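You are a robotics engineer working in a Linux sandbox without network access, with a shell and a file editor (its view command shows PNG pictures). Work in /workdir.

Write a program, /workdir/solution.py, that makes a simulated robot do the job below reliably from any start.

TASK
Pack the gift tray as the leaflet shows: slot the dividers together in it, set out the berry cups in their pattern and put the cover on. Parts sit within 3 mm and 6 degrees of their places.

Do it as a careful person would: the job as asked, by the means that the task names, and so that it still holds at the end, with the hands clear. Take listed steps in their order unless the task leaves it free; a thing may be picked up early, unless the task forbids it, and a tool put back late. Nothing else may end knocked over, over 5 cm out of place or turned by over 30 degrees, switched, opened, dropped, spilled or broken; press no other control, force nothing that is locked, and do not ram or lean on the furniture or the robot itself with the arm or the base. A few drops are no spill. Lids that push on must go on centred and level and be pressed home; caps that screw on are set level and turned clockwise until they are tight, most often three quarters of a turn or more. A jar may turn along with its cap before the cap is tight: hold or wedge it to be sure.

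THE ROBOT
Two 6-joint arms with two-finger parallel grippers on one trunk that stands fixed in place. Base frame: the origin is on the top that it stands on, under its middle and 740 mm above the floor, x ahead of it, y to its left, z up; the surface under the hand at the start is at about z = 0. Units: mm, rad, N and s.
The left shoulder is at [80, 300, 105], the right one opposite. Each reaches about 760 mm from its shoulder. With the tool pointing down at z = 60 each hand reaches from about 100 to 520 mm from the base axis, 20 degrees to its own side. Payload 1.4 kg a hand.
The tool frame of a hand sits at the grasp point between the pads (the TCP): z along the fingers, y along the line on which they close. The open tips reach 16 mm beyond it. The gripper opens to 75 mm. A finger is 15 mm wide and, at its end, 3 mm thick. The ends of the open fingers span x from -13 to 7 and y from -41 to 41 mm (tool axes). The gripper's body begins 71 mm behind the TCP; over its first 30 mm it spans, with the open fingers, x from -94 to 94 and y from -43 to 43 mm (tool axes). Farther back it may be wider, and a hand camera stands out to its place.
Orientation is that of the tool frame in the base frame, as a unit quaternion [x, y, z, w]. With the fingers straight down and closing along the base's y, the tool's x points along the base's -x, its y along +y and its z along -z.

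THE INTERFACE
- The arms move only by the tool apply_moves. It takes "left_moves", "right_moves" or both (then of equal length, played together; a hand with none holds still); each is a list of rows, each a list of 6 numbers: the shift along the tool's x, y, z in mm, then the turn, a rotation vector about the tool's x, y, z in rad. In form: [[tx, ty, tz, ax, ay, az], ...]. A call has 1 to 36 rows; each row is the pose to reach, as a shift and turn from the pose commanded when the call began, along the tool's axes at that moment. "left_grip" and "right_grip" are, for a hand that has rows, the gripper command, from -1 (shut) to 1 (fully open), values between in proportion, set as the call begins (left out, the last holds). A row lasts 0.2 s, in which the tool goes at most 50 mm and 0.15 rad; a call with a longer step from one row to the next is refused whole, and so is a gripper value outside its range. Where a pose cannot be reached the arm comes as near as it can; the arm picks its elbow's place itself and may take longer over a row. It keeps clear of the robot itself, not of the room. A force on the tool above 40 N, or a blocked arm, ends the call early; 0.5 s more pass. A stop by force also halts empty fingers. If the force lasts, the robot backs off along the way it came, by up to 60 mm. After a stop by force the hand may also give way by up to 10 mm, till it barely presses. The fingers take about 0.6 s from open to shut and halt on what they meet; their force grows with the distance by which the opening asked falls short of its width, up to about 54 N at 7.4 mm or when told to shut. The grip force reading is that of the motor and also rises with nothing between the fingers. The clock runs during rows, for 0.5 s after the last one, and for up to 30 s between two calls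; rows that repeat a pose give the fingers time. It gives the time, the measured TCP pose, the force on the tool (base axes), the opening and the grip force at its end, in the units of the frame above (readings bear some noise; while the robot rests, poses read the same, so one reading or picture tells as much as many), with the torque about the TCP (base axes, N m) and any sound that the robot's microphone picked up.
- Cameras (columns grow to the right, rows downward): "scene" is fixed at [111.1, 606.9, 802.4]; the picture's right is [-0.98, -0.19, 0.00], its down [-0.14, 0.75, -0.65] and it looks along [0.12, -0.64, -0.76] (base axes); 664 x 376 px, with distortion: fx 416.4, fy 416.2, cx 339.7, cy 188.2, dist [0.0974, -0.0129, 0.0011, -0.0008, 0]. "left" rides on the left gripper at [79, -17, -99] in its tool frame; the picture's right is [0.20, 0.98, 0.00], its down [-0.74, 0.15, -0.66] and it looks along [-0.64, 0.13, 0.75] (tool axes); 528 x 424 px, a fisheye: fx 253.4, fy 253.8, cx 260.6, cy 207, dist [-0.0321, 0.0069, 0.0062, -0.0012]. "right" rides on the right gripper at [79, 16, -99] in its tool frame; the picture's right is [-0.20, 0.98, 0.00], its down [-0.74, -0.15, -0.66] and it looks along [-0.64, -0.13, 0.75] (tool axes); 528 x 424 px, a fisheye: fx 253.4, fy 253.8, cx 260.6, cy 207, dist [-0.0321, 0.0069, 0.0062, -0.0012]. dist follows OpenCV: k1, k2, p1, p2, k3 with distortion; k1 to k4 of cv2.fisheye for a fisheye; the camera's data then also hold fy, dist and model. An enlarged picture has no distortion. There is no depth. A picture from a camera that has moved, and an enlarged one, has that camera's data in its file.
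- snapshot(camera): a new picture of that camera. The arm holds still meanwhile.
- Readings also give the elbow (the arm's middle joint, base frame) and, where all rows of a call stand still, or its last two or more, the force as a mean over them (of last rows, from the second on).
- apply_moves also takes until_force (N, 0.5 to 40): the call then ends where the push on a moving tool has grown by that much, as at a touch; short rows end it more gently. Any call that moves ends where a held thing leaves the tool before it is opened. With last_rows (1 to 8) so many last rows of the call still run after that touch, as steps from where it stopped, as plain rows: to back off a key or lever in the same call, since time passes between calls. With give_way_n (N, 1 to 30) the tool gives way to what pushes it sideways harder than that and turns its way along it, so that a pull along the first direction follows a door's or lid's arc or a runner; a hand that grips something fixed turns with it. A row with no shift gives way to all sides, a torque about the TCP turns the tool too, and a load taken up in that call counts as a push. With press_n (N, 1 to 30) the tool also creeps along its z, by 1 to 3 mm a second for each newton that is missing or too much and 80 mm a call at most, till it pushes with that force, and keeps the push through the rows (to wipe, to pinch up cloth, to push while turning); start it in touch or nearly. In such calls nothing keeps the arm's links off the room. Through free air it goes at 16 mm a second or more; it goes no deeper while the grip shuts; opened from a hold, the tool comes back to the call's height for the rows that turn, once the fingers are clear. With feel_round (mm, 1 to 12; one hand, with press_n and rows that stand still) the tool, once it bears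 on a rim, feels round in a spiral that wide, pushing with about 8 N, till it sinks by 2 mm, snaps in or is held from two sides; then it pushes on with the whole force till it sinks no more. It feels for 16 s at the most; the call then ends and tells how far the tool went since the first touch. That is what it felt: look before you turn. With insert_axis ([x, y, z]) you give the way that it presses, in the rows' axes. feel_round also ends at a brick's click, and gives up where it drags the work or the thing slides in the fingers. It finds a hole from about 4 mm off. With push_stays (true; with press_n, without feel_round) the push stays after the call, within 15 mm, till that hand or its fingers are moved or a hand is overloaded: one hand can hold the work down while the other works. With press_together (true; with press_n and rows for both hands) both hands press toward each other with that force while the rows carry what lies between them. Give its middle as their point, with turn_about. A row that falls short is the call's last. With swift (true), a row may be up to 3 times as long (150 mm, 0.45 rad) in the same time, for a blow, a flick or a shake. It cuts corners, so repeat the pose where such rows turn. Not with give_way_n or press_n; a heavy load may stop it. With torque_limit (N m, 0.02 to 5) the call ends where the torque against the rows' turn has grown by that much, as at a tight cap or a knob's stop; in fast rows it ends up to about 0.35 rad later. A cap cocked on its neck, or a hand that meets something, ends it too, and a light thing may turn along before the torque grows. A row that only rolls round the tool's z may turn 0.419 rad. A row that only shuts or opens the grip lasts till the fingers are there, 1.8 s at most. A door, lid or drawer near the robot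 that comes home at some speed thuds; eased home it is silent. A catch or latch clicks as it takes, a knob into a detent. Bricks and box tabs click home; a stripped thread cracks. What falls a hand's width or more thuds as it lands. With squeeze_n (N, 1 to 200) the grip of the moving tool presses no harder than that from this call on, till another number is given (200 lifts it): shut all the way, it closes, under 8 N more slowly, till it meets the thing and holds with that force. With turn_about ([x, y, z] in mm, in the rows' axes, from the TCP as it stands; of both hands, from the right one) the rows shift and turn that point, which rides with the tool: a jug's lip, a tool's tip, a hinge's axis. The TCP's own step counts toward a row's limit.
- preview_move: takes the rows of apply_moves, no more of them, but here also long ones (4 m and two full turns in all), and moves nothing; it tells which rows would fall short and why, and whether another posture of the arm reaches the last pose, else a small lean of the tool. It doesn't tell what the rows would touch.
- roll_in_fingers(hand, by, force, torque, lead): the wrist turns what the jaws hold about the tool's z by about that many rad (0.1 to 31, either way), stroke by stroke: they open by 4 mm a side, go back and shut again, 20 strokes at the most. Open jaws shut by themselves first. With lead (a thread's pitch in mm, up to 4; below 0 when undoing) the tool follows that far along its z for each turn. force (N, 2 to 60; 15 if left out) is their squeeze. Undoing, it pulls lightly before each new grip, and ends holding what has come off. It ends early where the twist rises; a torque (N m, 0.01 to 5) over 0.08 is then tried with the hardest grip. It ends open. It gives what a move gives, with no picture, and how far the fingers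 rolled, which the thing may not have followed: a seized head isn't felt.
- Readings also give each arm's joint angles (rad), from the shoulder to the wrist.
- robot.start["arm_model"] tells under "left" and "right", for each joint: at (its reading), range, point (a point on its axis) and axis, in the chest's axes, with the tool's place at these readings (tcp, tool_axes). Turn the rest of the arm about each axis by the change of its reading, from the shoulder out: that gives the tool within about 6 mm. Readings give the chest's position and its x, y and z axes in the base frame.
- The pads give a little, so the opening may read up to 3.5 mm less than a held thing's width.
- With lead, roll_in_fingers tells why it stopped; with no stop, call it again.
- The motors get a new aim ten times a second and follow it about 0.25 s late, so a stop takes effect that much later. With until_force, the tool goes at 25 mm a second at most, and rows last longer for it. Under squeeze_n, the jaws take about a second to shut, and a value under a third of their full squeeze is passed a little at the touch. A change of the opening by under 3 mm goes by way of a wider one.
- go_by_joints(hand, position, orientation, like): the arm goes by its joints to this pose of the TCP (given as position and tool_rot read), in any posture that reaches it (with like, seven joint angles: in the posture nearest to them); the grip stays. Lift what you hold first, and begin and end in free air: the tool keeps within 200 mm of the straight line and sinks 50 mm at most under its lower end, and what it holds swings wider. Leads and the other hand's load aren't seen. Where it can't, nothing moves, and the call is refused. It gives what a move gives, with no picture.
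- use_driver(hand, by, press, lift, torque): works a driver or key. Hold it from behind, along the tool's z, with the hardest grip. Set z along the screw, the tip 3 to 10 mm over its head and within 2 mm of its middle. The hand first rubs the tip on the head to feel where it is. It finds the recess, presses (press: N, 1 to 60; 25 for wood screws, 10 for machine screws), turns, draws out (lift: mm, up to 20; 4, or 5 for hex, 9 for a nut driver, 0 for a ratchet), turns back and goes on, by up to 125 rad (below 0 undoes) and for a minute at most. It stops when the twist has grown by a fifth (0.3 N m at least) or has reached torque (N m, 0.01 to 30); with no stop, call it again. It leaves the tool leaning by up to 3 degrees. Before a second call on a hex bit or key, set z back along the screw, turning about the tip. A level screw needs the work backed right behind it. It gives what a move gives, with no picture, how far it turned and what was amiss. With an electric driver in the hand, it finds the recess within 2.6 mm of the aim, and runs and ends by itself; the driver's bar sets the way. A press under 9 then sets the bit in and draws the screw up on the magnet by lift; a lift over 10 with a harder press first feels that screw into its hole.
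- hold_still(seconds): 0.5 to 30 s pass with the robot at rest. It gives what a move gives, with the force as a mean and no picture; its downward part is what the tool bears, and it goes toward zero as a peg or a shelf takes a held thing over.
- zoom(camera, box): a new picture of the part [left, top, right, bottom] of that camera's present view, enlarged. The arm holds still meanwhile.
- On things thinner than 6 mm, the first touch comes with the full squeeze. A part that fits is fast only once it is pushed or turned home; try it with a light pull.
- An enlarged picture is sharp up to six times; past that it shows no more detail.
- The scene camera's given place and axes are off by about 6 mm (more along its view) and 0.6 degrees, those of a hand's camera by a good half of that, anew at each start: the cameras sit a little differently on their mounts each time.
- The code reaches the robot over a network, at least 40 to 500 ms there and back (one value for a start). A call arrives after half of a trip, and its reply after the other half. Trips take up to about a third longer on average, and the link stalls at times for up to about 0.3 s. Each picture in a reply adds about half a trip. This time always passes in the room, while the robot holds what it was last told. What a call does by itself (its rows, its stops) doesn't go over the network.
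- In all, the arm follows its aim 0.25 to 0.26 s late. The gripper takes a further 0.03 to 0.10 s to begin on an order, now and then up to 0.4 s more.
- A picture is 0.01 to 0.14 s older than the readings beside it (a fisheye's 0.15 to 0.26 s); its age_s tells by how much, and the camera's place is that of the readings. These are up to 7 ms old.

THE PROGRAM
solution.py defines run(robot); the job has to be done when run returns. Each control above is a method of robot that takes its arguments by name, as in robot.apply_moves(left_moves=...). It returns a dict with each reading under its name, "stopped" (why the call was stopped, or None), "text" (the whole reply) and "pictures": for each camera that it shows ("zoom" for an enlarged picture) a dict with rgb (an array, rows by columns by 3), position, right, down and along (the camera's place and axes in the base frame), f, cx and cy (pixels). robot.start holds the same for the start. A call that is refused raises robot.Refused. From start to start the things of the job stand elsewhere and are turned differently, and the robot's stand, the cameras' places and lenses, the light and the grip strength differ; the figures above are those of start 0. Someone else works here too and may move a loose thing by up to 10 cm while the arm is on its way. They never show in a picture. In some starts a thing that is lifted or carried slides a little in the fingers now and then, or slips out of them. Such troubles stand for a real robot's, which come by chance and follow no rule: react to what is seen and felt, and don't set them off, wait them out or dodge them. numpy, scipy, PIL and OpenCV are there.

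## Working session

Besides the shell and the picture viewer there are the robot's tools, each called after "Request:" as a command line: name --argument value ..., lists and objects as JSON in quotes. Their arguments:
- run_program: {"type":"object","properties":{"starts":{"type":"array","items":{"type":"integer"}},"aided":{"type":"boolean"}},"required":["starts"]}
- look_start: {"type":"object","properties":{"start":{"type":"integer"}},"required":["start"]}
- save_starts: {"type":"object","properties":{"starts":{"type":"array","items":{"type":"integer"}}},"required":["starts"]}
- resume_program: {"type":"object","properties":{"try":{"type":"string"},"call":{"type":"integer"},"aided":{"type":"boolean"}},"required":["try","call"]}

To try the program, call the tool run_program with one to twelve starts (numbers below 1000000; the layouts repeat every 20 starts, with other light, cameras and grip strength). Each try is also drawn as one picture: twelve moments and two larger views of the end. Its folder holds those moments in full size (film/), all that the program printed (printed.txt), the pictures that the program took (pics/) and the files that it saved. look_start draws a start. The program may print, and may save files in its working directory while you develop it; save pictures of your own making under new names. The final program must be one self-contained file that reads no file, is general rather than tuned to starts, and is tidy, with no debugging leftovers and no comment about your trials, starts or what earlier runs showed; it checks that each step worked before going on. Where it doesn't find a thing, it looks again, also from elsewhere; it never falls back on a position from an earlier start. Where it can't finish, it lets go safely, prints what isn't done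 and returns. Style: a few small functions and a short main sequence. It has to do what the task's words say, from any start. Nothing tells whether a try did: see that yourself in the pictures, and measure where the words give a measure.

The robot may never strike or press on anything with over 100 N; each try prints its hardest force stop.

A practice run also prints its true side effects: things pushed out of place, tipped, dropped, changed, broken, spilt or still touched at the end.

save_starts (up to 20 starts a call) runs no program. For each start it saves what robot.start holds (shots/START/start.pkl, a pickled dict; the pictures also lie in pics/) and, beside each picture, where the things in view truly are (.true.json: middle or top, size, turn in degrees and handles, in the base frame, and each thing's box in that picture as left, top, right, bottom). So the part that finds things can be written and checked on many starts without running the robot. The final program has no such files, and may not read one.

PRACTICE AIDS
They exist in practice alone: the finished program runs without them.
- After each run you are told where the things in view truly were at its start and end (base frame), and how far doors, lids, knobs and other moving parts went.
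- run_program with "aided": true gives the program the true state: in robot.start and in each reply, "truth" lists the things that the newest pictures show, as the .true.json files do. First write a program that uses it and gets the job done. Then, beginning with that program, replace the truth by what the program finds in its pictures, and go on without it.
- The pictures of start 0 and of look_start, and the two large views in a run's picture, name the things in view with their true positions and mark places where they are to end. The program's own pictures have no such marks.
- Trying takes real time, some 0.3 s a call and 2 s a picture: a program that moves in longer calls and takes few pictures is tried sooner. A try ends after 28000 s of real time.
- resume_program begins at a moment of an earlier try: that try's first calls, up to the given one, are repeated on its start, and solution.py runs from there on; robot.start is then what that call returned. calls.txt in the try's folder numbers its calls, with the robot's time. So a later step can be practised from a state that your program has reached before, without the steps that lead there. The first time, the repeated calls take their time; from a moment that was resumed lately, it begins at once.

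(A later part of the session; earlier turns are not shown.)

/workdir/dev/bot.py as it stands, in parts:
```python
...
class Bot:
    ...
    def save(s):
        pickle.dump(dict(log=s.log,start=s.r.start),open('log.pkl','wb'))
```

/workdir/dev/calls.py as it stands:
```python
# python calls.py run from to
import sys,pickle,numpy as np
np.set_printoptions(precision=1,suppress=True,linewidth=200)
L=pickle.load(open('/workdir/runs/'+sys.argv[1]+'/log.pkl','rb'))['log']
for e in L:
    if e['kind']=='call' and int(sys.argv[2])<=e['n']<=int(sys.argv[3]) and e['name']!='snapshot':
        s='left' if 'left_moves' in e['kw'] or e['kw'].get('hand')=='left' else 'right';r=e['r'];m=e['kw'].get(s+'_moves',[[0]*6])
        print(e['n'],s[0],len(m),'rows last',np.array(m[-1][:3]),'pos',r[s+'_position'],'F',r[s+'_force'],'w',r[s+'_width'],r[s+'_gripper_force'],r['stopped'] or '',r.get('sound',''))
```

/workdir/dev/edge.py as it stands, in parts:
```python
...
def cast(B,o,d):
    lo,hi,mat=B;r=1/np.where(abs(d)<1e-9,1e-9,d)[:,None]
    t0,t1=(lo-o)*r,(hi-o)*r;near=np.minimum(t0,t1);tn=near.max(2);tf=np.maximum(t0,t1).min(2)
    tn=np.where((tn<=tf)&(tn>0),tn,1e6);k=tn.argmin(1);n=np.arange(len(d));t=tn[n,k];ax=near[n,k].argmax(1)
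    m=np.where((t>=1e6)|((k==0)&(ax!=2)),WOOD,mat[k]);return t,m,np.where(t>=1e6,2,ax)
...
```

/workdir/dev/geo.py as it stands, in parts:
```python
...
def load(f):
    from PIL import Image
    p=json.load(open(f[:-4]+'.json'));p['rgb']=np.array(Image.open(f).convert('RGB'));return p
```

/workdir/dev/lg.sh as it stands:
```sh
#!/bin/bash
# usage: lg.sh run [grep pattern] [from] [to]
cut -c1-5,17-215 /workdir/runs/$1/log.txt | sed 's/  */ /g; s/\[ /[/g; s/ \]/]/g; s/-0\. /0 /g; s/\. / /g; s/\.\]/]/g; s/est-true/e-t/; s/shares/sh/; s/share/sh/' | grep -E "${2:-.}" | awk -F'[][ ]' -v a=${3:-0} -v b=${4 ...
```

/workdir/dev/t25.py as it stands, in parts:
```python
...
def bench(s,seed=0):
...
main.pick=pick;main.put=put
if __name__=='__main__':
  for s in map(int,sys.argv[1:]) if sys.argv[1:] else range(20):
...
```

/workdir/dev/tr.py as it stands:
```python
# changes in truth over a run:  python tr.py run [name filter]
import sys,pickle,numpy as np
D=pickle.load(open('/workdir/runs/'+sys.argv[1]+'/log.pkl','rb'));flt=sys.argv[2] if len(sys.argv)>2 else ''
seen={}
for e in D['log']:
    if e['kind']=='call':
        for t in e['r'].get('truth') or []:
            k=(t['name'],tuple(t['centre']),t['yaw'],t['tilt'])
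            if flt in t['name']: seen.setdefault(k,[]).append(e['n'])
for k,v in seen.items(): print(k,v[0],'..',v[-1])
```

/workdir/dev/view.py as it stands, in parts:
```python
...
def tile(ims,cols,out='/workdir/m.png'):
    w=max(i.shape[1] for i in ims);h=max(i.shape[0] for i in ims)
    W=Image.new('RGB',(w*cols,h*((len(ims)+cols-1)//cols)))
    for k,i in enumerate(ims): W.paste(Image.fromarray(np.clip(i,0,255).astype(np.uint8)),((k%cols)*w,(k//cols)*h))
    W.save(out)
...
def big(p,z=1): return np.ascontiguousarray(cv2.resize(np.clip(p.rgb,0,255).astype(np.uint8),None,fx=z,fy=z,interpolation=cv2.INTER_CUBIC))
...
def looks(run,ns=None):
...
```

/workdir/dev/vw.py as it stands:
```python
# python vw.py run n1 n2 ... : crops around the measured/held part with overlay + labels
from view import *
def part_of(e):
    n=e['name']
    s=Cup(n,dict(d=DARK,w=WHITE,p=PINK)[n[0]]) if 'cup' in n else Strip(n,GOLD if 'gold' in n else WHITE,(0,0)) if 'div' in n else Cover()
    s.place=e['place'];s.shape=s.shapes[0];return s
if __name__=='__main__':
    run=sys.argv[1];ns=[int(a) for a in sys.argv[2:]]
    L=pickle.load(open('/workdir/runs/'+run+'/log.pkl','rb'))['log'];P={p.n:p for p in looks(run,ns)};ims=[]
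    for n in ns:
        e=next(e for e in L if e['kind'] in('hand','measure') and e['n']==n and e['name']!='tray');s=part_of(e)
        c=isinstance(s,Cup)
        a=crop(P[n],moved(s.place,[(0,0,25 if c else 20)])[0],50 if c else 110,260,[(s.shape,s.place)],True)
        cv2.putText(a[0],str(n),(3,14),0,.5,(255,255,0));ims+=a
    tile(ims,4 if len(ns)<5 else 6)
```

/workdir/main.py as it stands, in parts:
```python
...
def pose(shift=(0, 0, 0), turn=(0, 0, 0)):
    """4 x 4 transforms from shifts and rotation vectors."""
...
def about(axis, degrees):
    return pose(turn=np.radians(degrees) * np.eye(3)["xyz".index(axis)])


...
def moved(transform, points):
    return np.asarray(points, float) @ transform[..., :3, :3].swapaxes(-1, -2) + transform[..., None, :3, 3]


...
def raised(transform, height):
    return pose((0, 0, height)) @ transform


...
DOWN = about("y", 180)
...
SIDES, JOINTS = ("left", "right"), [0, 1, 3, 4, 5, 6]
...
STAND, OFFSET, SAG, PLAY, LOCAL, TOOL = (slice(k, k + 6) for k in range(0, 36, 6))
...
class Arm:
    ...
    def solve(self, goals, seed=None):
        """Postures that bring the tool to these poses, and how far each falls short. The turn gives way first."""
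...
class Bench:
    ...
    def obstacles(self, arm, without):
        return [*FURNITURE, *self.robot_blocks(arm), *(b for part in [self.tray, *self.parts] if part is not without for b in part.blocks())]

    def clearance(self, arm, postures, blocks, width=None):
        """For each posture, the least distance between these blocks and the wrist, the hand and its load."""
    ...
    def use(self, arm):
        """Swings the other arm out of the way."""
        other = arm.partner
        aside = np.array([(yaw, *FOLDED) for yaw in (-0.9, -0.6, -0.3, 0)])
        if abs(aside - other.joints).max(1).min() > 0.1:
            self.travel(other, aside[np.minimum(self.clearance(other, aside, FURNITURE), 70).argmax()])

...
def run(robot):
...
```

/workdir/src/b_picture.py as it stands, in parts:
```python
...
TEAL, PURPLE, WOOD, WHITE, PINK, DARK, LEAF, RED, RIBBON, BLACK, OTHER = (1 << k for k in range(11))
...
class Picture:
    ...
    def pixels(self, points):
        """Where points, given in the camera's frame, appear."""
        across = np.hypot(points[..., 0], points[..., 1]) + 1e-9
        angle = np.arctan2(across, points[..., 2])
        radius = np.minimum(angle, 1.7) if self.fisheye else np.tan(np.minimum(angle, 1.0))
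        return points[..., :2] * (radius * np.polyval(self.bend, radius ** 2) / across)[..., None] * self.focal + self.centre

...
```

```bash
cd /workdir/dev
ls ../runs | tail -12; echo; ./lg.sh 019_start20 'PICK|PUT|DONE|FAILED|INSPECT|NOT HOME|found|!!|END' | tail -8; ./lg.sh 019_start20 '' 88 107 | cut -c1-170; echo; ./lg.sh 019_start4 '' 52 90 | cut -c1-170
```

```text
018_start5
018_start9
019_start10
019_start12
019_start13
019_start16
019_start17
019_start2
019_start20
019_start3
019_start4
019_start9

[74 PUT gold divider 2 left tilt 0
[81 DONE gold divider [-28.5 0] 0.15
[86 INSPECT True
[86 PICK white divider [140 0 12 0 0 90] 2 goals cost 20 right tilt 15
[96 PUT white divider 2 right tilt 15
[106 DONE white divider [0 28.5] 0.10
[106 FAILED no hand can reach the white divider
[107 END cpu 13 {'in go_by_joints': 1, 'in apply_moves': 147, 'in snapshot': 37}
[89 look r sh 0.64 0.73 jump [0.4 -1.46 -0.45 -0.13 -0.01 0.05] at [140 -12 126] tray [1.12 -2.24 -0.15] e-t [0.17 -0.35 -0.5]
[89 measure white divider True sh 0.64 [140.42 0.05 12.08 0.1 0.08 89.93] e-t [0.45 0.05 0.08] tilt 0 yaw -90.0
[91 look r sh 0.55 0.74 jump [-0.05 -0.37 0.49 0.02 -0.05 -0.05] at [139 -11 74] tray [0.92 -1.99 -0.17] e-t [0.12 -0.24 -0.5]
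[91 measure white divider True sh 0.80 [140.42 -0.05 12.06 -0.01 0.05 90] e-t [0.43 -0.04 0.06] tilt 0 yaw -90.0
[96 look r sh 0.57 0.75 jump [0.03 -0.16 -0.72 -0.03 0.06 -0.03] at [140 -11 75] tray [0.8 -1.91 -0.18] e-t [-0.08 0.01 -0.5]
[96 inhand sh [0.93] w 1.4 [1.85 -0.04 -31.1 0.05 14.97 -0.12] place [139.87 -1.17 45.52 0.26 0.44 89.92] e-t [-0.02 -0.14 0.52] tilt 1 yaw -90.0
[96 PUT white divider 2 right tilt 15
[102 look r sh 0.25 0.67 jump [-0.49 -0.36 -1.28 -0.23 0.02 0.07] at [-9 26 77] tray [1.19 -2.14 -0.21] e-t [-0.2 0.09 -0.5]
[102 inhand sh [0.8] w 1.4 [1.7 0.02 -30.91 0.12 15.06 -0.17] place [0.78 26.03 47.25 -0.03 0.24 -0.33] e-t [-0.16 1.04 0.25] tilt 0 yaw 180.0
[106 look r sh 0.25 0.70 jump [0.68 -0.09 -0.3 0.06 -0.04 -0.13] at [-9 25 80] tray [1.22 -2 -0.2] e-t [0.19 -0.14 -0.5]
[106 measure white divider True sh 0.59 [1.8 26.57 17.12 0.31 0.07 -0.2] e-t [-0.19 0.49 0.12] tilt 0 yaw 180.0
[106 DONE white divider [0 28.5] 0.10
[106 FAILED no hand can reach the white divider
[107 END cpu 13 {'in go_by_joints': 1, 'in apply_moves': 147, 'in snapshot': 37}

[53 look l sh 0.36 0.89 jump [0.34 0.31 0.04 0.01 -0.06 0.12] at [28 7 82] tray [-0.39 -0.17 -0.09] e-t [-0.23 -0.14 -0.5]
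[53 measure gold divider True sh 0.80 [28.22 0.65 17.01 -0.14 -0.05 -90.18] e-t [0.23 0.68 0.01] tilt 0 yaw 90.0
[53 DONE gold divider [28.5 0] 0.13
[53 PICK gold divider [-75 255 12 0 0 90] 2 goals cost 16 left tilt 0
[56 look l sh 0.63 0.00 jump [-0.31 0.18 -0.04 0.01 0.03 0.13] at [-75 245 124] tray [-0.39 -0.17 -0.09] 
[56 measure gold divider True sh 0.82 [-76.17 254.62 11.91 0.88 0.79 90.07] e-t [-0.91 -0.39 -0.09] tilt 0 yaw -90.0
[56 measure cover True sh 0.81 [109.03 254.42 12.43 0.36 -0.15 -0.03] e-t [-1.09 -0.85 0.43] tilt 0 yaw -90.0
[58 look l sh 0.63 0.00 jump [-0.1 -0.38 -0.48 -0.09 0.11 -0.02] at [-75 246 74] tray [-0.39 -0.17 -0.09] 
[58 measure gold divider True sh 0.80 [-75.39 254.74 11.97 0.44 0.34 90.01] e-t [-0.27 -0.27 -0.03] tilt 0 yaw -90.0
[58 measure cover True sh 0.86 [108.45 254.31 12.01 0.26 -0.16 -0.19] e-t [-1.67 -0.88 0.01] tilt 0 yaw -90.0
[63 look l sh 0.59 0.00 jump [0.05 -0.49 -0.4 -0.1 0.06 -0.08] at [-75 245 79] tray [-0.39 -0.17 -0.09] 
[63 inhand sh [0.89] w 0.8 [9.7 0.13 -30.3 0.01 0.18 -0.18] place [-75.07 254.31 48.41 0.05 0.85 90.08] e-t [0.07 -0.57 1.4] tilt 0 yaw -90.0
[63 PUT gold divider 2 left tilt 1
[64 !! apply_moves stopped in row 26 (left hand): the held thing left the tool; the commanded pose is now the measured one ['heard: thud']
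[70 FAILED the gold divider is not in the hand
[72 look l sh 0.63 0.74 jump [0.6 1.35 0.49 0.03 -0.16 -0.16] at [-66 256 167] tray [-0.07 0.4 -0.03] e-t [-0.39 -0.17 -0.5]
[74 look l sh 0.64 0.57 jump [-0.15 -0.06 -0.13 -0.04 0.02 -0.09] at [-69 263 164] tray [0.02 0.59 0] e-t [-0.07 0.4 -0.5]
[74 measure gold divider False sh 0.00 [-75.07 254.31 48.41 0.05 0.85 90.08] e-t [-54.93 134.43 36.4] tilt 0 yaw 166.0
[74 measure gold divider False sh 0.08 [-75.07 254.31 48.41 0.05 0.85 90.08] e-t [-54.93 134.43 36.4] tilt 0 yaw 166.0
[74 found [('cover', [108, 254], 0), ('dark c', [-148, -235], 0), ('white ', [-71, -389], 78), ('pink c', [-155, 4], 0), ('white ', [-145, -149], 0), ('pink c', [-77, -25
[76 look l sh 0.78 0.56 jump [-0.13 -0.53 -0.39 -0.11 0.11 -0.1] at [-80 262 165] tray [-0.29 0.52 0.11] e-t [0.02 0.59 -0.5]
[78 look l sh 0.96 0.73 jump [-0.44 -0.23 -0.43 -0.4 0.13 -0.22] at [-120 256 158] tray [-0.2 0.44 -0.05] e-t [-0.29 0.52 -0.5]
[78 measure gold divider False sh 0.08 [-75.07 254.31 48.41 0.05 0.85 90.08] e-t [-54.93 134.43 36.4] tilt 0 yaw 166.0
[78 measure gold divider False sh 0.01 [-75.07 254.31 48.41 0.05 0.85 90.08] e-t [-54.93 134.43 36.4] tilt 0 yaw 166.0
[78 found [('cover', [108, 254], 0), ('dark c', [-148, -235], 0), ('white ', [-71, -389], 78), ('pink c', [-155, 4], 0), ('white ', [-145, -149], 0), ('pink c', [-77, -25
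[81 look l sh 0.61 0.89 jump [0.98 -0.26 0.46 -0.12 -0.2 0.18] at [-4 -8 164] tray [-0.28 0.09 -0.07] e-t [-0.2 0.44 -0.5]
[83 look l sh 0.90 0.79 jump [0.64 0.14 0.22 0.06 -0.03 -0.02] at [-87 320 158] tray [-0.38 0.02 -0.02] e-t [-0.28 0.09 -0.5]
[85 look l sh 0.45 0.00 jump [0.38 -0.08 0.95 0.02 -0.2 0.05] at [135 354 162] tray [-0.38 0.02 -0.02] 
[87 look l sh 0.48 0.80 jump [0.18 -0.37 -0.2 -0.16 0 0.06] at [-122 157 164] tray [0.14 -0.08 -0.01] e-t [-0.38 0.02 -0.5]
[89 look l sh 0.53 0.72 jump [0.17 -0.68 -0.47 0.17 0.12 -0.15] at [129 210 156] tray [-0.08 0.26 -0] e-t [0.14 -0.08 -0.5]
```

```bash
cd /workdir/dev; ./lg.sh 019_start16 '' 26 75 | cut -c1-170; echo; ./lg.sh 019_start2 'PICK|PUT|DONE|FAILED|INSPECT|NOT HOME|found|!!|END|measure' 118 150 | cut -c1-170;  echo; ./lg.sh 019_start12 'PICK|PUT|DONE|FAILED|INSPECT|NOT HOME|found|!!|END|measure' 130 190 | cut -c1-170
```

```text
[26 look r sh 0.62 0.79 jump [-0.67 -0.54 1.68 0.12 -0.4 -0.23] at [-133 -373 165] tray [-0.62 -0.35 0.09] e-t [-0.11 -0.16 -0.5]
[28 look r sh 0.90 0.00 jump [0.8 1.34 -0.19 0.31 -0.11 -0.11] at [150 -315 157] tray [-0.62 -0.35 0.09] 
[28 measure cover True sh 0.72 [98.31 306.15 13.26 0.02 0.14 -2.35] e-t [0.43 0.14 1.26] tilt 0 yaw 178.0
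[28 found [('cover', [98, 306], 0), ('dark c', [-135, -229], 0), ('white ', [107, -279], 0), ('pink c', [-13, -141], 0), ('white ', [55, -196], 0), ('pink c', [-157, -102
[28 PICK gold divider [-30 255 12 0 0 90] 2 goals cost 16 left tilt 0
[32 look l sh 0.54 0.00 jump [0.43 -0.46 -0.13 -0.05 -0.13 0.12] at [-30 247 124] tray [-0.62 -0.35 0.09] 
[32 measure gold divider True sh 0.75 [-31.11 255.07 11.94 0.66 0.63 90.36] e-t [-0.91 0.06 -0.06] tilt 0 yaw -90.0
[32 measure cover True sh 0.85 [97.03 305.3 13.39 0.01 -0.05 -2.25] e-t [-1.01 -0.71 1.39] tilt 0 yaw 178.0
[34 look l sh 0.43 0.00 jump [0.28 -0.61 -0.1 -0.11 -0.07 0] at [-31 247 75] tray [-0.62 -0.35 0.09] 
[34 measure gold divider True sh 0.79 [-30.22 255.1 11.98 0.31 0.3 90.13] e-t [-0.13 0.1 -0.02] tilt 0 yaw -90.0
[34 measure cover True sh 0.83 [96.69 305.2 12.95 -0.25 0 -2.17] e-t [-1.3 -0.61 0.95] tilt 0 yaw 178.0
[39 look l sh 0.44 0.00 jump [-0.97 -0.44 -0.72 -0.07 0.2 0.01] at [-30 247 78] tray [-0.62 -0.35 0.09] 
[39 inhand sh [0.92] w 1.3 [8.03 -0.12 -29.51 -0.27 0.41 -0.12] place [-30.03 254.71 48.12 -0.28 0.42 89.98] e-t [-0.01 -0.19 1.12] tilt 1 yaw -90.0
[39 PUT gold divider 2 left tilt 0
[40 !! apply_moves stopped in row 8 (left hand): the held thing left the tool; the commanded pose is now the measured one []
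[44 FAILED the gold divider is not in the hand
[46 look l sh 0.59 0.75 jump [0.34 -0.27 0.06 0.17 -0.16 -0.16] at [-20 253 164] tray [-0.09 0.02 0.04] e-t [-0.62 -0.35 -0.5]
[48 look l sh 0.63 0.62 jump [-0.1 0.16 0.32 0.08 -0.03 0.04] at [-27 263 165] tray [0.13 0.17 0.04] e-t [-0.09 0.02 -0.5]
[48 measure gold divider True sh 0.69 [-34.38 254.7 47.19 -1.37 -0.68 89.97] e-t [-6.7 -0.19 23.19] tilt 0 yaw -90.0
[48 found [('cover', [97, 305], 0), ('dark c', [-135, -229], 0), ('white ', [107, -279], 0), ('pink c', [-13, -141], 0), ('white ', [55, -196], 0), ('pink c', [-157, -102
[48 PICK gold divider [-34 255 47 -1 -1 90] 2 goals cost 16 left tilt 1
[51 look l sh 0.54 0.00 jump [-0.42 -0.31 -0.51 -0.08 0.11 0.05] at [-36 246 125] tray [0.13 0.17 0.04] 
[51 measure gold divider False sh 0.05 [-34.38 254.7 47.19 -1.37 -0.68 89.97] e-t [-6.7 -0.19 23.19] tilt 0 yaw -90.0
[51 FAILED something has been moved
[53 look l sh 0.55 0.71 jump [0.22 -0.08 0.03 0.01 0 -0.06] at [-24 258 165] tray [0.02 0 -0.03] e-t [0.13 0.17 -0.5]
[55 look l sh 0.63 0.64 jump [-0.18 0.1 0.21 0.03 -0.01 0.08] at [-30 263 165] tray [0.07 0.04 -0.01] e-t [0.02 0 -0.5]
[55 measure gold divider True sh 0.70 [-33.71 254.7 47.17 -1.7 -1.02 89.95] e-t [-6.14 -0.19 23.16] tilt 0 yaw -90.0
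[55 found all
[55 PICK gold divider [-34 255 47 -2 -1 90] 2 goals cost 16 left tilt 2
[58 look l sh 0.54 0.00 jump [0.27 0.07 0.3 0.02 -0.11 0.05] at [-35 247 126] tray [0.07 0.04 -0.01] 
[58 measure gold divider False sh 0.05 [-33.71 254.7 47.17 -1.7 -1.02 89.95] e-t [-6.14 -0.19 23.16] tilt 0 yaw -90.0
[58 FAILED something has been moved
[60 look l sh 0.55 0.70 jump [0.25 -0.19 -0.11 -0.01 0.01 0] at [-23 258 164] tray [-0.01 -0.09 -0.03] e-t [0.07 0.04 -0.5]
[62 look l sh 0.63 0.52 jump [0.32 -0.34 0.27 0.03 -0.08 -0.1] at [-30 262 165] tray [0.1 0.08 -0] e-t [-0.01 -0.09 -0.5]
[62 measure gold divider True sh 0.72 [-33.53 254.7 47.16 -1.81 -1.15 89.95] e-t [-5.99 -0.2 23.15] tilt 0 yaw -90.0
[62 found all
[62 PICK gold divider [-34 255 47 -2 -1 90] 2 goals cost 16 left tilt 2
[65 look l sh 0.56 0.00 jump [-0.57 -0.08 -0.34 -0.05 0.12 0.1] at [-35 246 126] tray [0.1 0.08 -0] 
[65 measure gold divider False sh 0.05 [-33.53 254.7 47.16 -1.81 -1.15 89.95] e-t [-5.99 -0.2 23.15] tilt 0 yaw -90.0
[65 FAILED something has been moved
[67 look l sh 0.56 0.70 jump [-0.12 0.16 0.31 0.02 -0.04 -0.01] at [-23 259 164] tray [-0.11 -0.03 -0.01] e-t [0.1 0.08 -0.5]
[69 look l sh 0.63 0.65 jump [0.31 0.05 0.03 0.05 -0.04 -0.09] at [-29 262 165] tray [0.16 0.1 -0.02] e-t [-0.11 -0.03 -0.5]
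[69 measure gold divider True sh 0.71 [-33.6 254.7 47.13 -1.84 -1.19 89.94] e-t [-6.07 -0.2 23.12] tilt 0 yaw -90.0
[69 found all
[69 PICK gold divider [-34 255 47 -2 -1 90] 2 goals cost 16 left tilt 2
[72 look l sh 0.55 0.00 jump [-0.2 0.04 -0.2 -0.02 0.07 0.11] at [-35 246 125] tray [0.16 0.1 -0.02] 
[72 measure gold divider False sh 0.05 [-33.6 254.7 47.13 -1.84 -1.19 89.94] e-t [-6.07 -0.2 23.12] tilt 0 yaw -90.0
[72 FAILED something has been moved
[74 look l sh 0.56 0.70 jump [0.43 -0.02 0.25 0.01 -0.12 0.01] at [-24 259 164] tray [0 -0.08 -0.01] e-t [0.16 0.1 -0.5]

[118 measure white divider True sh 0.49 [-1.26 29.21 17.17 -0.6 -0.01 0.2] e-t [-1.26 0.35 0.17] tilt 0 yaw 0.0
[118 measure white divider True sh 0.42 [-1.16 29.28 17.09 -0.63 0 0.2] e-t [-1.16 0.43 0.09] tilt 0 yaw 0.0
[118 measure white divider True sh 0.89 [-0.66 -28.46 17.2 -0.22 -0.02 0.09] e-t [-0.66 -0.4 0.2] tilt 0 yaw -180.0
[118 measure white divider True sh 0.60 [-0.08 -28.21 17.09 -0.54 -0.01 0.33] e-t [-0.08 -0.08 0.09] tilt 0 yaw -180.0
[118 INSPECT True
[118 PICK dark cup [-135 141 24 138 1 -115] 194 goals cost 88 left tilt 15
[121 measure dark cup False sh 0.00 score 0.40 [-134.84 140.89 23.87 14 -99.37 -10.19] e-t [1.56 0.44 0.45] tilt 98 yaw -97.0
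[121 FAILED something has been moved
[125 found all
[125 PICK dark cup [-137 140 24 -137 1 115] 194 goals cost 88 left tilt 15
[128 measure dark cup False sh 0.00 score 0.38 [-136.77 139.64 23.81 12.4 -99.44 -11.56] e-t [-0.39 -0.02 0.48] tilt 98 yaw -97.0
[128 FAILED something has been moved
[132 found all
[132 PICK dark cup [-137 139 24 -135 7 113] 194 goals cost 88 left tilt 15
[135 measure dark cup False sh 0.00 score 0.39 [-137.16 138.89 23.81 7.65 -100.13 -15.56] e-t [-0.63 1.58 0.48] tilt 98 yaw -97.0
[135 FAILED something has been moved
[139 found all
[139 PICK dark cup [-137 139 24 -136 4 114] 194 goals cost 88 left tilt 15
[142 measure dark cup False sh 0.00 score 0.42 [-136.7 139.2 23.81 9.96 -99.82 -13.61] e-t [-0.27 0.74 0.48] tilt 98 yaw -97.0
[142 FAILED something has been moved
[146 found all
[146 PICK dark cup [-137 140 24 -138 1 115] 194 goals cost 88 left tilt 15
[149 measure dark cup False sh 0.00 score 0.40 [-136.77 139.76 23.81 12.57 -99.41 -11.41] e-t [-0.39 0.01 0.48] tilt 98 yaw -97.0
[149 FAILED something has been moved

[130 measure white divider True sh 0.56 [-0.19 -27.19 16.96 1.07 0.01 -0.2] e-t [-0.19 0.54 -0.04] tilt 0 yaw 0.0
[130 found all
[130 DONE white divider [0 -28.5] 0.42
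[134 measure white divider True sh 0.42 [-0.69 29.37 17.02 -0.34 0.02 -0.11] e-t [-0.69 0.46 0.02] tilt 0 yaw 0.0
[134 measure white divider True sh 0.42 [-0.98 29.24 16.85 -0.33 0.05 -0.08] e-t [-0.96 0.32 -0.15] tilt 0 yaw 0.0
[134 measure white divider True sh 0.91 [0.33 -26.12 16.89 2.9 -0.04 -0.34] e-t [0.31 1.17 -0.12] tilt 0 yaw 0.0
[134 measure white divider True sh 0.47 [0.64 -26.38 16.64 3.07 -0.02 -0.19] e-t [0.63 0.87 -0.38] tilt 0 yaw 0.0
[134 INSPECT True
[134 PICK dark cup [-141 147 24 135 7 -113] 238 goals cost 90 right tilt 15
[138 measure dark cup False sh 0.00 score 0.40 [-140.69 146.95 23.82 18.53 -98.35 -6.33] e-t [1.84 -0.77 0.47] tilt 100 yaw 86.0
[138 measure white cup True sh 1.00 score 0.81 [-147.15 -3.62 -0.01 0 0 -0] e-t [-0.15 0.38 -0.01] tilt 0 yaw 33.0
[138 FAILED something has been moved
[143 found all
[143 PICK dark cup [-143 143 24 -136 4 114] 240 goals cost 89 right tilt 15
[147 measure dark cup False sh 0.00 score 0.41 [-143.11 143.37 23.81 10.29 -99.78 -13.33] e-t [-0.7 -0.25 0.48] tilt 100 yaw 86.0
[147 FAILED something has been moved
[152 found all
[152 PICK dark cup [-143 144 24 -137 2 115] 240 goals cost 89 right tilt 15
[156 measure dark cup False sh 0.00 score 0.39 [-143.19 143.64 23.81 11.33 -99.62 -12.46] e-t [-0.79 -0.49 0.48] tilt 100 yaw 86.0
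[156 FAILED something has been moved
[161 found all
[161 PICK dark cup [-138 143 15 -111 4 138] 840 goals cost 70 right tilt 33
[164 !! apply_moves None ['right hand out of reach, approached as far as the arm can: row 29 (row 29: the arm would meet the other arm; short by 8.0 mm and 0.0 rad)']
[165 measure dark cup False sh 0.00 score 0.42 [-138.03 142.88 15.42 17.91 -76.93 -28.35] e-t [4.57 -0.5 1.62] tilt 100 yaw 86.0
[165 FAILED something has been moved
[172 found all
[172 PICK dark cup [-143 144 24 -136 4 114] 240 goals cost 89 right tilt 15
[176 measure dark cup False sh 0.00 score 0.41 [-143.1 143.86 23.8 10.04 -99.79 -13.55] e-t [-0.68 0.36 0.48] tilt 100 yaw 86.0
[176 FAILED something has been moved
[181 found all
[181 PICK dark cup [-145 143 24 -136 4 114] 240 goals cost 89 right tilt 15
[185 measure dark cup False sh 0.00 score 0.40 [-145.16 143.49 23.82 10.12 -99.79 -13.48] e-t [-2.74 -0.04 0.49] tilt 100 yaw 86.0
[185 FAILED something has been moved
[190 found all
[190 PICK dark cup [-143 143 24 -135 6 114] 240 goals cost 89 right tilt 15
```

```bash
cd /workdir/dev; cat > t30.py <<'E'
from view import *
P=looks('019_start4',[72,81,87])+looks('019_start16',[46,48,51])
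tile([big(p) for p in P],3)
E
python t30.py; python tr.py 019_start4 strip | tail -5; python calls.py 019_start4 59 70;  python calls.py 019_start16 37 44; grep -h '!!' ../runs/019_*/log.txt | cut -c1-150; grep -c 'left the tool' ../runs/019_*/log.txt
```

```text
('divider strip', (317.0, 178.0, 62.0), 90.0, 1) 47 .. 47
('divider strip', (318.0, 180.0, 62.0), 90.0, 1) 48 .. 49
('divider strip', (318.0, 180.0, 31.0), 90.0, 0) 50 .. 134
('divider strip', (215.0, 435.0, 61.0), -90.0, 0) 62 .. 63
('divider strip', (270.0, 300.0, 26.0), 166.0, 0) 64 .. 134
59 l 4 rows last [-1.3 -0.8 14.3] pos [220.7, 418.7, 60.4] F [0.2, -0.1, -0.2] w 9.0 0.0  
60 l 4 rows last [-1.  -0.1 16.9] pos [219.8, 418.6, 43.9] F [-0.2, -0.2, 0.2] w 9.0 0.0  
61 l 1 rows last [-0. -0.  0.] pos [221.0, 418.5, 43.9] F [0.6, -0.1, 0.5] w 0.8 58.4  
62 l 6 rows last [  2.9   0.1 -35.1] pos [221.1, 418.2, 79.0] F [0.3, 0.1, 0.2] w 0.8 58.6  
64 l 36 rows last [222.3 -47.   13.6] pos [267.7, 267.5, 148.0] F [0.2, 0.8, 0.4] w 0.1 44.4 stopped in row 26 (left hand): the held thing left the tool; the commanded pose is now the measured one 
65 l 1 rows last [0 0 0] pos [267.8, 267.5, 147.9] F [-0.7, 0.0, -0.5] w 0.1 44.7  
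66 l 17 rows last [-46.8 -51.5  74.5] pos [262.2, 195.4, 75.2] F [1.2, -0.7, 1.4] w 0.1 44.6  
67 l 3 rows last [ 0. -0.  0.] pos [261.4, 195.4, 76.1] F [1.1, 0.1, -0.9] w 0.1 44.1  
68 l 3 rows last [0.  0.  0.1] pos [263.0, 194.3, 77.6] F [-1.8, 1.6, -0.4] w 0.1 44.8  
69 l 3 rows last [-0.3 -0.3  0.1] pos [261.9, 194.5, 76.7] F [0.1, 0.1, 0.6] w 0.1 44.5  
70 l 1 rows last [-0.  0.  0.] pos [262.0, 194.3, 76.7] F [0.0, -0.4, -0.4] w 9.7 0.1  
37 l 1 rows last [ 0. -0.  0.] pos [264.2, 334.3, 44.8] F [0.3, -0.2, 0.3] w 1.3 37.0  
38 l 6 rows last [  0.9  -3.5 -34.7] pos [264.3, 333.4, 79.7] F [-0.4, -0.8, 0.1] w 1.3 37.0  
40 l 36 rows last [258.3 -28.    7.5] pos [272.4, 317.7, 153.6] F [1.9, -0.1, 1.0] w 0.0 43.1 stopped in row 8 (left hand): the held thing left the tool; the commanded pose is now the measured one 
41 l 1 rows last [0 0 0] pos [272.4, 317.3, 153.4] F [0.0, 0.1, -0.4] w 0.0 42.7  
42 l 36 rows last [174.2 -59.6  65.7] pos [297.1, 136.5, 94.7] F [-1.5, 1.5, -0.9] w 0.0 43.4  
43 l 15 rows last [-41.2 -34.7  23.7] pos [306.6, 77.2, 75.8] F [1.4, -0.5, -0.9] w 0.0 43.3  
44 l 1 rows last [-0.  0.  0.] pos [306.2, 77.0, 75.7] F [0.4, -1.1, 0.2] w 10.0 0.0  
[164   338  283] !! apply_moves None ['right hand out of reach, approached as far as the arm can: row 29 (row 29: the arm would meet the other arm; sh
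[528   836  664] !! apply_moves stopped in row 36 (left hand): the held thing left the tool; the commanded pose is now the measured one ['heard: thud'
[ 40    87   76] !! apply_moves stopped in row 8 (left hand): the held thing left the tool; the commanded pose is now the measured one []
[256   426  374] !! apply_moves stopped in row 8 (right hand): the held thing left the tool; the commanded pose is now the measured one []
[378   619  533] !! apply_moves stopped in row 8 (right hand): the held thing left the tool; the commanded pose is now the measured one []
[ 64   133  109] !! apply_moves stopped in row 26 (left hand): the held thing left the tool; the commanded pose is now the measured one ['heard: thud'
[262   457  393] !! apply_moves None ["left hand out of reach, approached as far as the arm can: row 2 (row 2: the arm would meet the robot's body; sh
[297   519  431] !! apply_moves None ["left hand out of reach, approached as far as the arm can: row 2 (row 2: the arm would meet the robot's body; sh
[511   853  667] !! apply_moves stopped in row 3 (right hand): the held thing left the tool; the commanded pose is now the measured one []
../runs/019_start10/log.txt:0
../runs/019_start12/log.txt:0
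../runs/019_start13/log.txt:1
../runs/019_start16/log.txt:1
../runs/019_start17/log.txt:0
../runs/019_start2/log.txt:0
../runs/019_start20/log.txt:0
../runs/019_start3/log.txt:2
../runs/019_start4/log.txt:1
../runs/019_start9/log.txt:1
```

View /workdir/m.png

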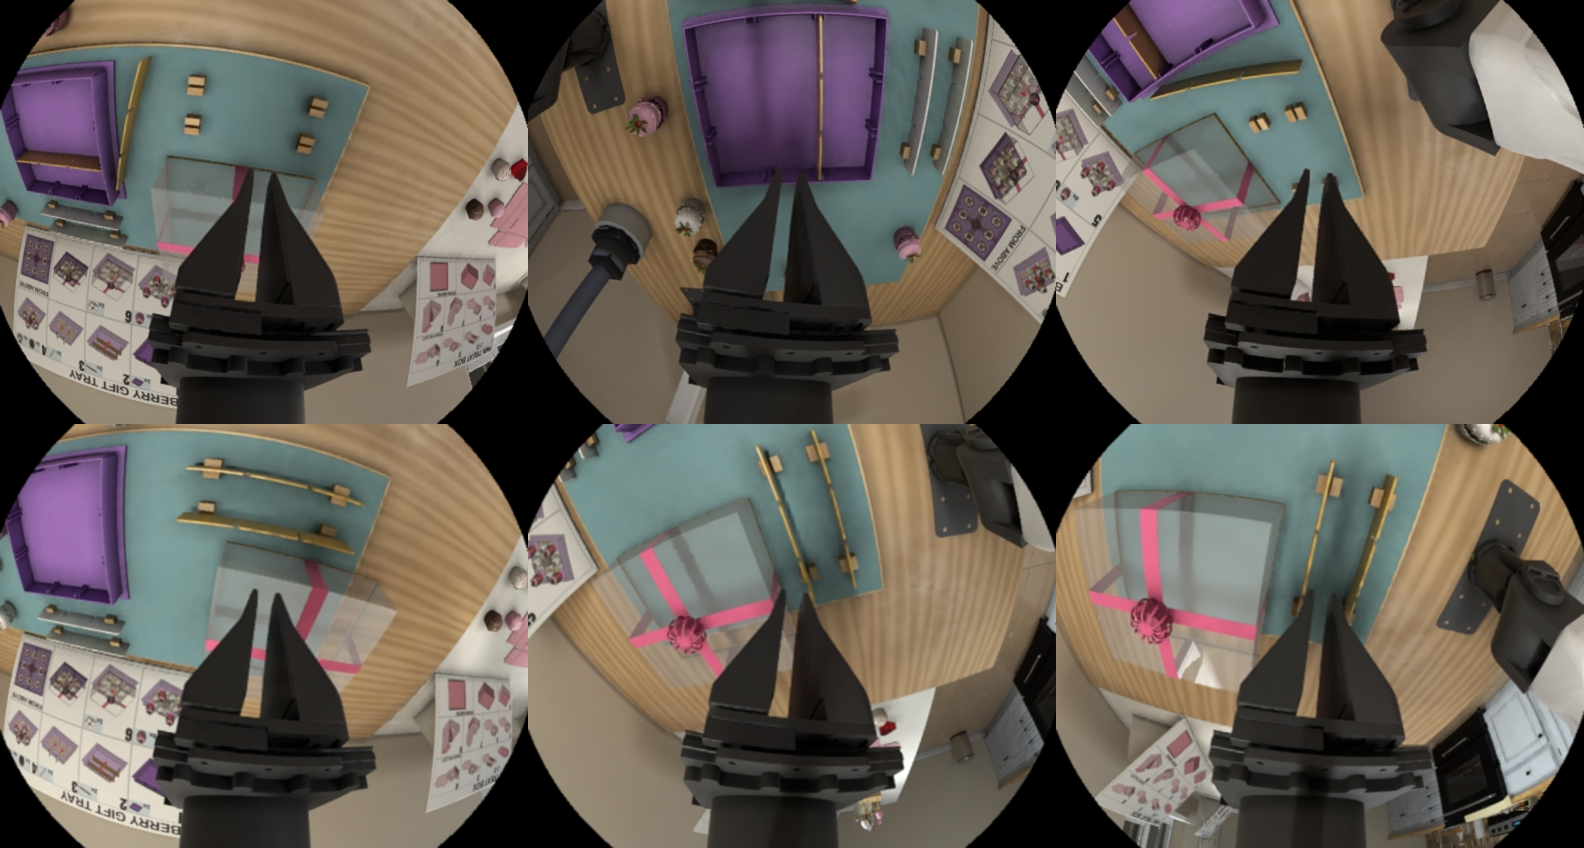

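```bash
cd /workdir/dev
python vw.py 019_start2 121 128; cp ../m.png /tmp/a.png; python vw.py 019_start12 138 165; python - <<'E'
from PIL import Image
a,b=Image.open('/tmp/a.png'),Image.open('/workdir/m.png');W=Image.new('RGB',(a.width,a.height*2));W.paste(a,(0,0));W.paste(b,(0,a.height));W.save('/workdir/m.png')
E
cat > t32.py <<'E'
# rebuild a bench with the arm errors of a logged run
from view import *
import t25
def logged(run,n):
    s=int(run.split('start')[1]);b=t25.bench(s%20);L=pickle.load(open('/workdir/runs/'+run+'/log.pkl','rb'))['log']
    for e in L:
        if e['kind']=='look' and e['n']<=n:
            a=b.arms[SIDES.index(e['side'])];a.errors,a.stand,a.lens=e['errors'],e['stand'],e['lens']
    return b
if __name__=='__main__':
    b=logged('019_start20',106);part=b.parts[3];b.parts[2].place=pose((0,28.5,17))
    for a in b.arms:
        print(a.side,(a.errors[OFFSET]*57.3).round(1),a.limits.round(2).tolist())
        for tilt in (-45,-30,-15,0,15):
            row=[]
            for x in (-55,-35,-8,20,35,55):
                for t in part.TURNS:
                    g=part.place@t@pose((x,0,24))@DOWN@about('y',tilt)@pose((0,0,-10))
                    q,s=a.solve(np.array([g,raised(g,35)]));r=b.clearance(a,q,b.obstacles(a,part),9).min()
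                    row.append('%3.0f/%3.0f'%(s.max(),r))
            print(tilt,*row)
E
python t32.py
```

```text
left [-1.2 -0.   0.2 -1.6 -0.3  0.5] [[-2.54, -1.5, 0.07, -1.5, 0.07, -2.02], [2.98, 2.02, 3.01, 1.5, 3.07, 2.02]]
-45  43/  9   0/-42  40/  6   0/-29  37/ 11   0/ -2  33/ 12   0/ 16  31/ 12   0/ 16  29/ 13   0/ 16
-30  35/ 13   0/ -8  32/ 13   0/ -7  28/ 13   0/ 12  25/ 14   0/ 17  23/ 14   2/ 17  20/ 14  17/ 16
-15  26/ 15   2/ 17  23/ 15   3/ 17  19/ 14  30/ 17  16/ 16  15/ 11  14/ 16  14/  9  11/ 16  23/  6
0  17/ 16  10/ 17  14/ 17  12/ 16  10/ 17  20/ 16   6/ 18  30/  6   5/ 18  34/  4   2/ 18  42/  7
15  12/ 13  18/ 15  17/ 17  21/ 15   4/ 17  29/  6   1/ 17  39/  4   0/ 17  45/  3   0/  2  53/  2
right [ 0.1  0.5 -0.1 -3.2  0.6  0.2] [[-2.54, -1.5, 0.07, -1.5, 0.07, -2.02], [2.98, 2.02, 3.01, 1.5, 3.07, 2.02]]
-45   0/ 15  38/ -7   0/  4  36/ -1   0/  1  33/ 12   0/ 14  29/ 12   0/ 16  27/ 13   0/ 16  25/ 13
-30   0/ 17  30/ 13   0/ 17  27/ 13   0/ 17  24/ 14   0/ 17  21/ 14   0/ 17  19/ 14   1/ 17  17/ 14
-15   1/ 17  21/ 15   2/ 17  19/ 15   4/ 17  15/ 16  38/ 17  12/ 16  21/ 13  11/ 16  19/ 11   9/ 16
0   8/ 17  12/ 17  10/ 17   9/ 17  12/ 16   6/ 18  16/ 16   3/ 18  24/ 16   2/ 18  29/  7   1/ 18
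15  15/ 15  11/ 17  17/ 15   2/ 17  21/ 15   0/ 17  24/ 15   0/ 17  30/  5   0/ 17  37/  4   0/ 17
```

View /workdir/m.png

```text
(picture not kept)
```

```bash
cd /workdir/dev; cat > t33.py <<'E'
# colours inside / outside the dark cup over many runs
from view import *
from vw import part_of
import matplotlib; matplotlib.use('Agg')
E
python -c "import matplotlib" 2>&1 | tail -1; cat > t33.py <<'E'
from view import *
from vw import part_of
data=[]
for run in sys.argv[1:]:
    L=pickle.load(open('/workdir/runs/'+run+'/log.pkl','rb'))['log']
    E=[e for e in L if e['kind']=='measure' and e['name']=='dark cup' and abs(e['place'][:2,3]).max()>100][:2]
    P={p.n:p for p in looks(run,[e['n'] for e in E])}
    for e in E:
        p=P[e['n']];c=part_of(e);seen=inv(p.camera)@c.place;cast=p.e['cast']
        logs=np.log(p.rgb+4);red,blue=logs[...,0]-logs[...,1]-cast[0]/cast[2],logs[...,2]-logs[...,1]-cast[1]/cast[2];light=p.rgb.mean(2)
        around=cv2.morphologyEx(cv2.blur(light,(15,15)),cv2.MORPH_CLOSE,np.ones((121,121)))
        m=np.zeros(light.shape,np.uint8)
        for body in p.pixels(moved(seen,c.shape.POINTS)): cv2.fillConvexPoly(m,cv2.convexHull(np.rint(body).astype(np.int32)),1)
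        ok=(p.hidden==0)&(p.labels&(WOOD|DARK)>0)
        i=(cv2.erode(m,np.ones((11,11)))>0)&ok;o=(cv2.dilate(m,np.ones((41,41)))>cv2.dilate(m,np.ones((13,13))))&ok&(light<around*.6)
        f=lambda k:'n%4d red %s blue %s r+b %s rel %s L%3.0f'%(k.sum(),*[np.percentile(a[k],[15,85]).round(2) for a in (red,blue,red+blue,light/around)],np.median(light[k])) if k.sum()>30 else '-'
        print(run[4:],e['n'],'IN',f(i),'\n          OUT',f(o))
        data.append((run,e['n'],np.c_[red[i],blue[i],light[i],around[i]],np.c_[red[o],blue[o],light[o],around[o]]))
pickle.dump(data,open('/tmp/dark.pkl','wb'))
E
python t33.py 019_start{2,12,3,9,10,13,17} 018_start{5,16} 017_start1 | sed 's/  */ /g' | cut -c1-130
```

```text
ModuleNotFoundError: No module named 'matplotlib'
start2 32 IN n1098 red [0.3 0.38] blue [-0.32 -0.2 ] r+b [0.05 0.11] rel [0.27 0.44] L 48 
 OUT -
start2 34 IN n1745 red [0.32 0.38] blue [-0.31 -0.22] r+b [0.06 0.11] rel [0.3 0.47] L 38 
 OUT -
start12 32 IN n1009 red [0.32 0.39] blue [-0.35 -0.23] r+b [0.02 0.1 ] rel [0.28 0.42] L 38 
 OUT -
start12 34 IN n1565 red [0.34 0.39] blue [-0.37 -0.26] r+b [0. 0.09] rel [0.3 0.45] L 33 
 OUT -
start3 120 IN n 809 red [0.17 0.35] blue [-0.44 -0.17] r+b [-0.21 0.09] rel [0.28 0.46] L 36 
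 OUT n 372 red [0.21 0.3 ] blue [-0.52 -0.32] r+b [-0.23 -0.11] rel [0.41 0.59] L 46
start3 122 IN n2405 red [0.21 0.24] blue [-0.38 -0.32] r+b [-0.14 -0.1 ] rel [0.69 0.85] L 67 
 OUT n 791 red [0.24 0.28] blue [-0.48 -0.36] r+b [-0.2 -0.11] rel [0.43 0.59] L 48
start9 154 IN n1383 red [0.18 0.29] blue [-0.39 -0.16] r+b [-0.13 0.07] rel [0.27 0.45] L 42 
 OUT n 39 red [0.13 0.22] blue [-0.36 -0.22] r+b [-0.14 -0.09] rel [0.51 0.58] L 66
start9 156 IN n2258 red [0.2 0.3] blue [-0.36 -0.15] r+b [-0.06 0.08] rel [0.19 0.42] L 31 
 OUT n 124 red [0.13 0.21] blue [-0.34 -0.22] r+b [-0.13 -0.09] rel [0.46 0.57] L 60
start10 149 IN n 248 red [0.14 0.23] blue [-0.42 -0.27] r+b [-0.19 -0.12] rel [0.5 0.75] L 62 
 OUT n 298 red [0.2 0.22] blue [-0.41 -0.34] r+b [-0.2 -0.13] rel [0.42 0.56] L 53
start10 156 IN n 758 red [0.14 0.27] blue [-0.44 -0.18] r+b [-0.23 0.07] rel [0.3 0.52] L 34 
 OUT -
start13 126 IN n 772 red [0.13 0.32] blue [-0.46 -0.23] r+b [-0.28 0.04] rel [0.21 0.32] L 33 
 OUT n1660 red [0.18 0.22] blue [-0.38 -0.28] r+b [-0.16 -0.1 ] rel [0.4 0.57] L 64
start13 128 IN n1512 red [0.18 0.37] blue [-0.52 -0.24] r+b [-0.19 0.03] rel [0.19 0.36] L 26 
 OUT n2539 red [0.2 0.26] blue [-0.43 -0.32] r+b [-0.18 -0.11] rel [0.38 0.55] L 46
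start17 143 IN n1009 red [0.17 0.28] blue [-0.38 -0.16] r+b [-0.16 0.07] rel [0.31 0.63] L 62 
 OUT n 113 red [0.08 0.22] blue [-0.38 -0.26] r+b [-0.19 -0.14] rel [0.52 0.58] L 67
start17 145 IN n1965 red [0.19 0.29] blue [-0.35 -0.14] r+b [-0.07 0.07] rel [0.27 0.57] L 48 
 OUT n 65 red [0.05 0.22] blue [-0.39 -0.24] r+b [-0.2 -0.16] rel [0.54 0.59] L 64
start5 136 IN n 838 red [0.13 0.34] blue [-0.57 -0.21] r+b [-0.39 0.07] rel [0.24 0.33] L 30 
 OUT n1972 red [0.21 0.26] blue [-0.4 -0.31] r+b [-0.16 -0.09] rel [0.4 0.56] L 52
start5 138 IN n1638 red [0.2 0.36] blue [-0.48 -0.19] r+b [-0.22 0.09] rel [0.24 0.42] L 32 
 OUT n1927 red [0.22 0.27] blue [-0.41 -0.32] r+b [-0.16 -0.09] rel [0.43 0.58] L 49
start16 136 IN n 617 red [0.13 0.28] blue [-0.39 -0.15] r+b [-0.24 0.09] rel [0.44 0.61] L 63 
 OUT n 214 red [0.22 0.24] blue [-0.38 -0.35] r+b [-0.15 -0.12] rel [0.57 0.59] L 65
start16 138 IN n2246 red [0.17 0.21] blue [-0.33 -0.28] r+b [-0.13 -0.11] rel [0.69 0.99] L119 
 OUT n 674 red [0.22 0.25] blue [-0.4 -0.36] r+b [-0.16 -0.13] rel [0.48 0.59] L 64
start1 147 IN n 918 red [0.18 0.33] blue [-0.4 -0.14] r+b [-0.13 0.09] rel [0.28 0.48] L 46 
 OUT n1046 red [0.17 0.23] blue [-0.44 -0.3 ] r+b [-0.21 -0.12] rel [0.38 0.58] L 61
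start1 155 IN n1355 red [0.21 0.39] blue [-0.47 -0.16] r+b [-0.1 0.08] rel [0.24 0.42] L 40 
 OUT n 916 red [0.2 0.52] blue [-0.54 -0.21] r+b [-0.23 0.32] rel [0.29 0.54] L 48
```

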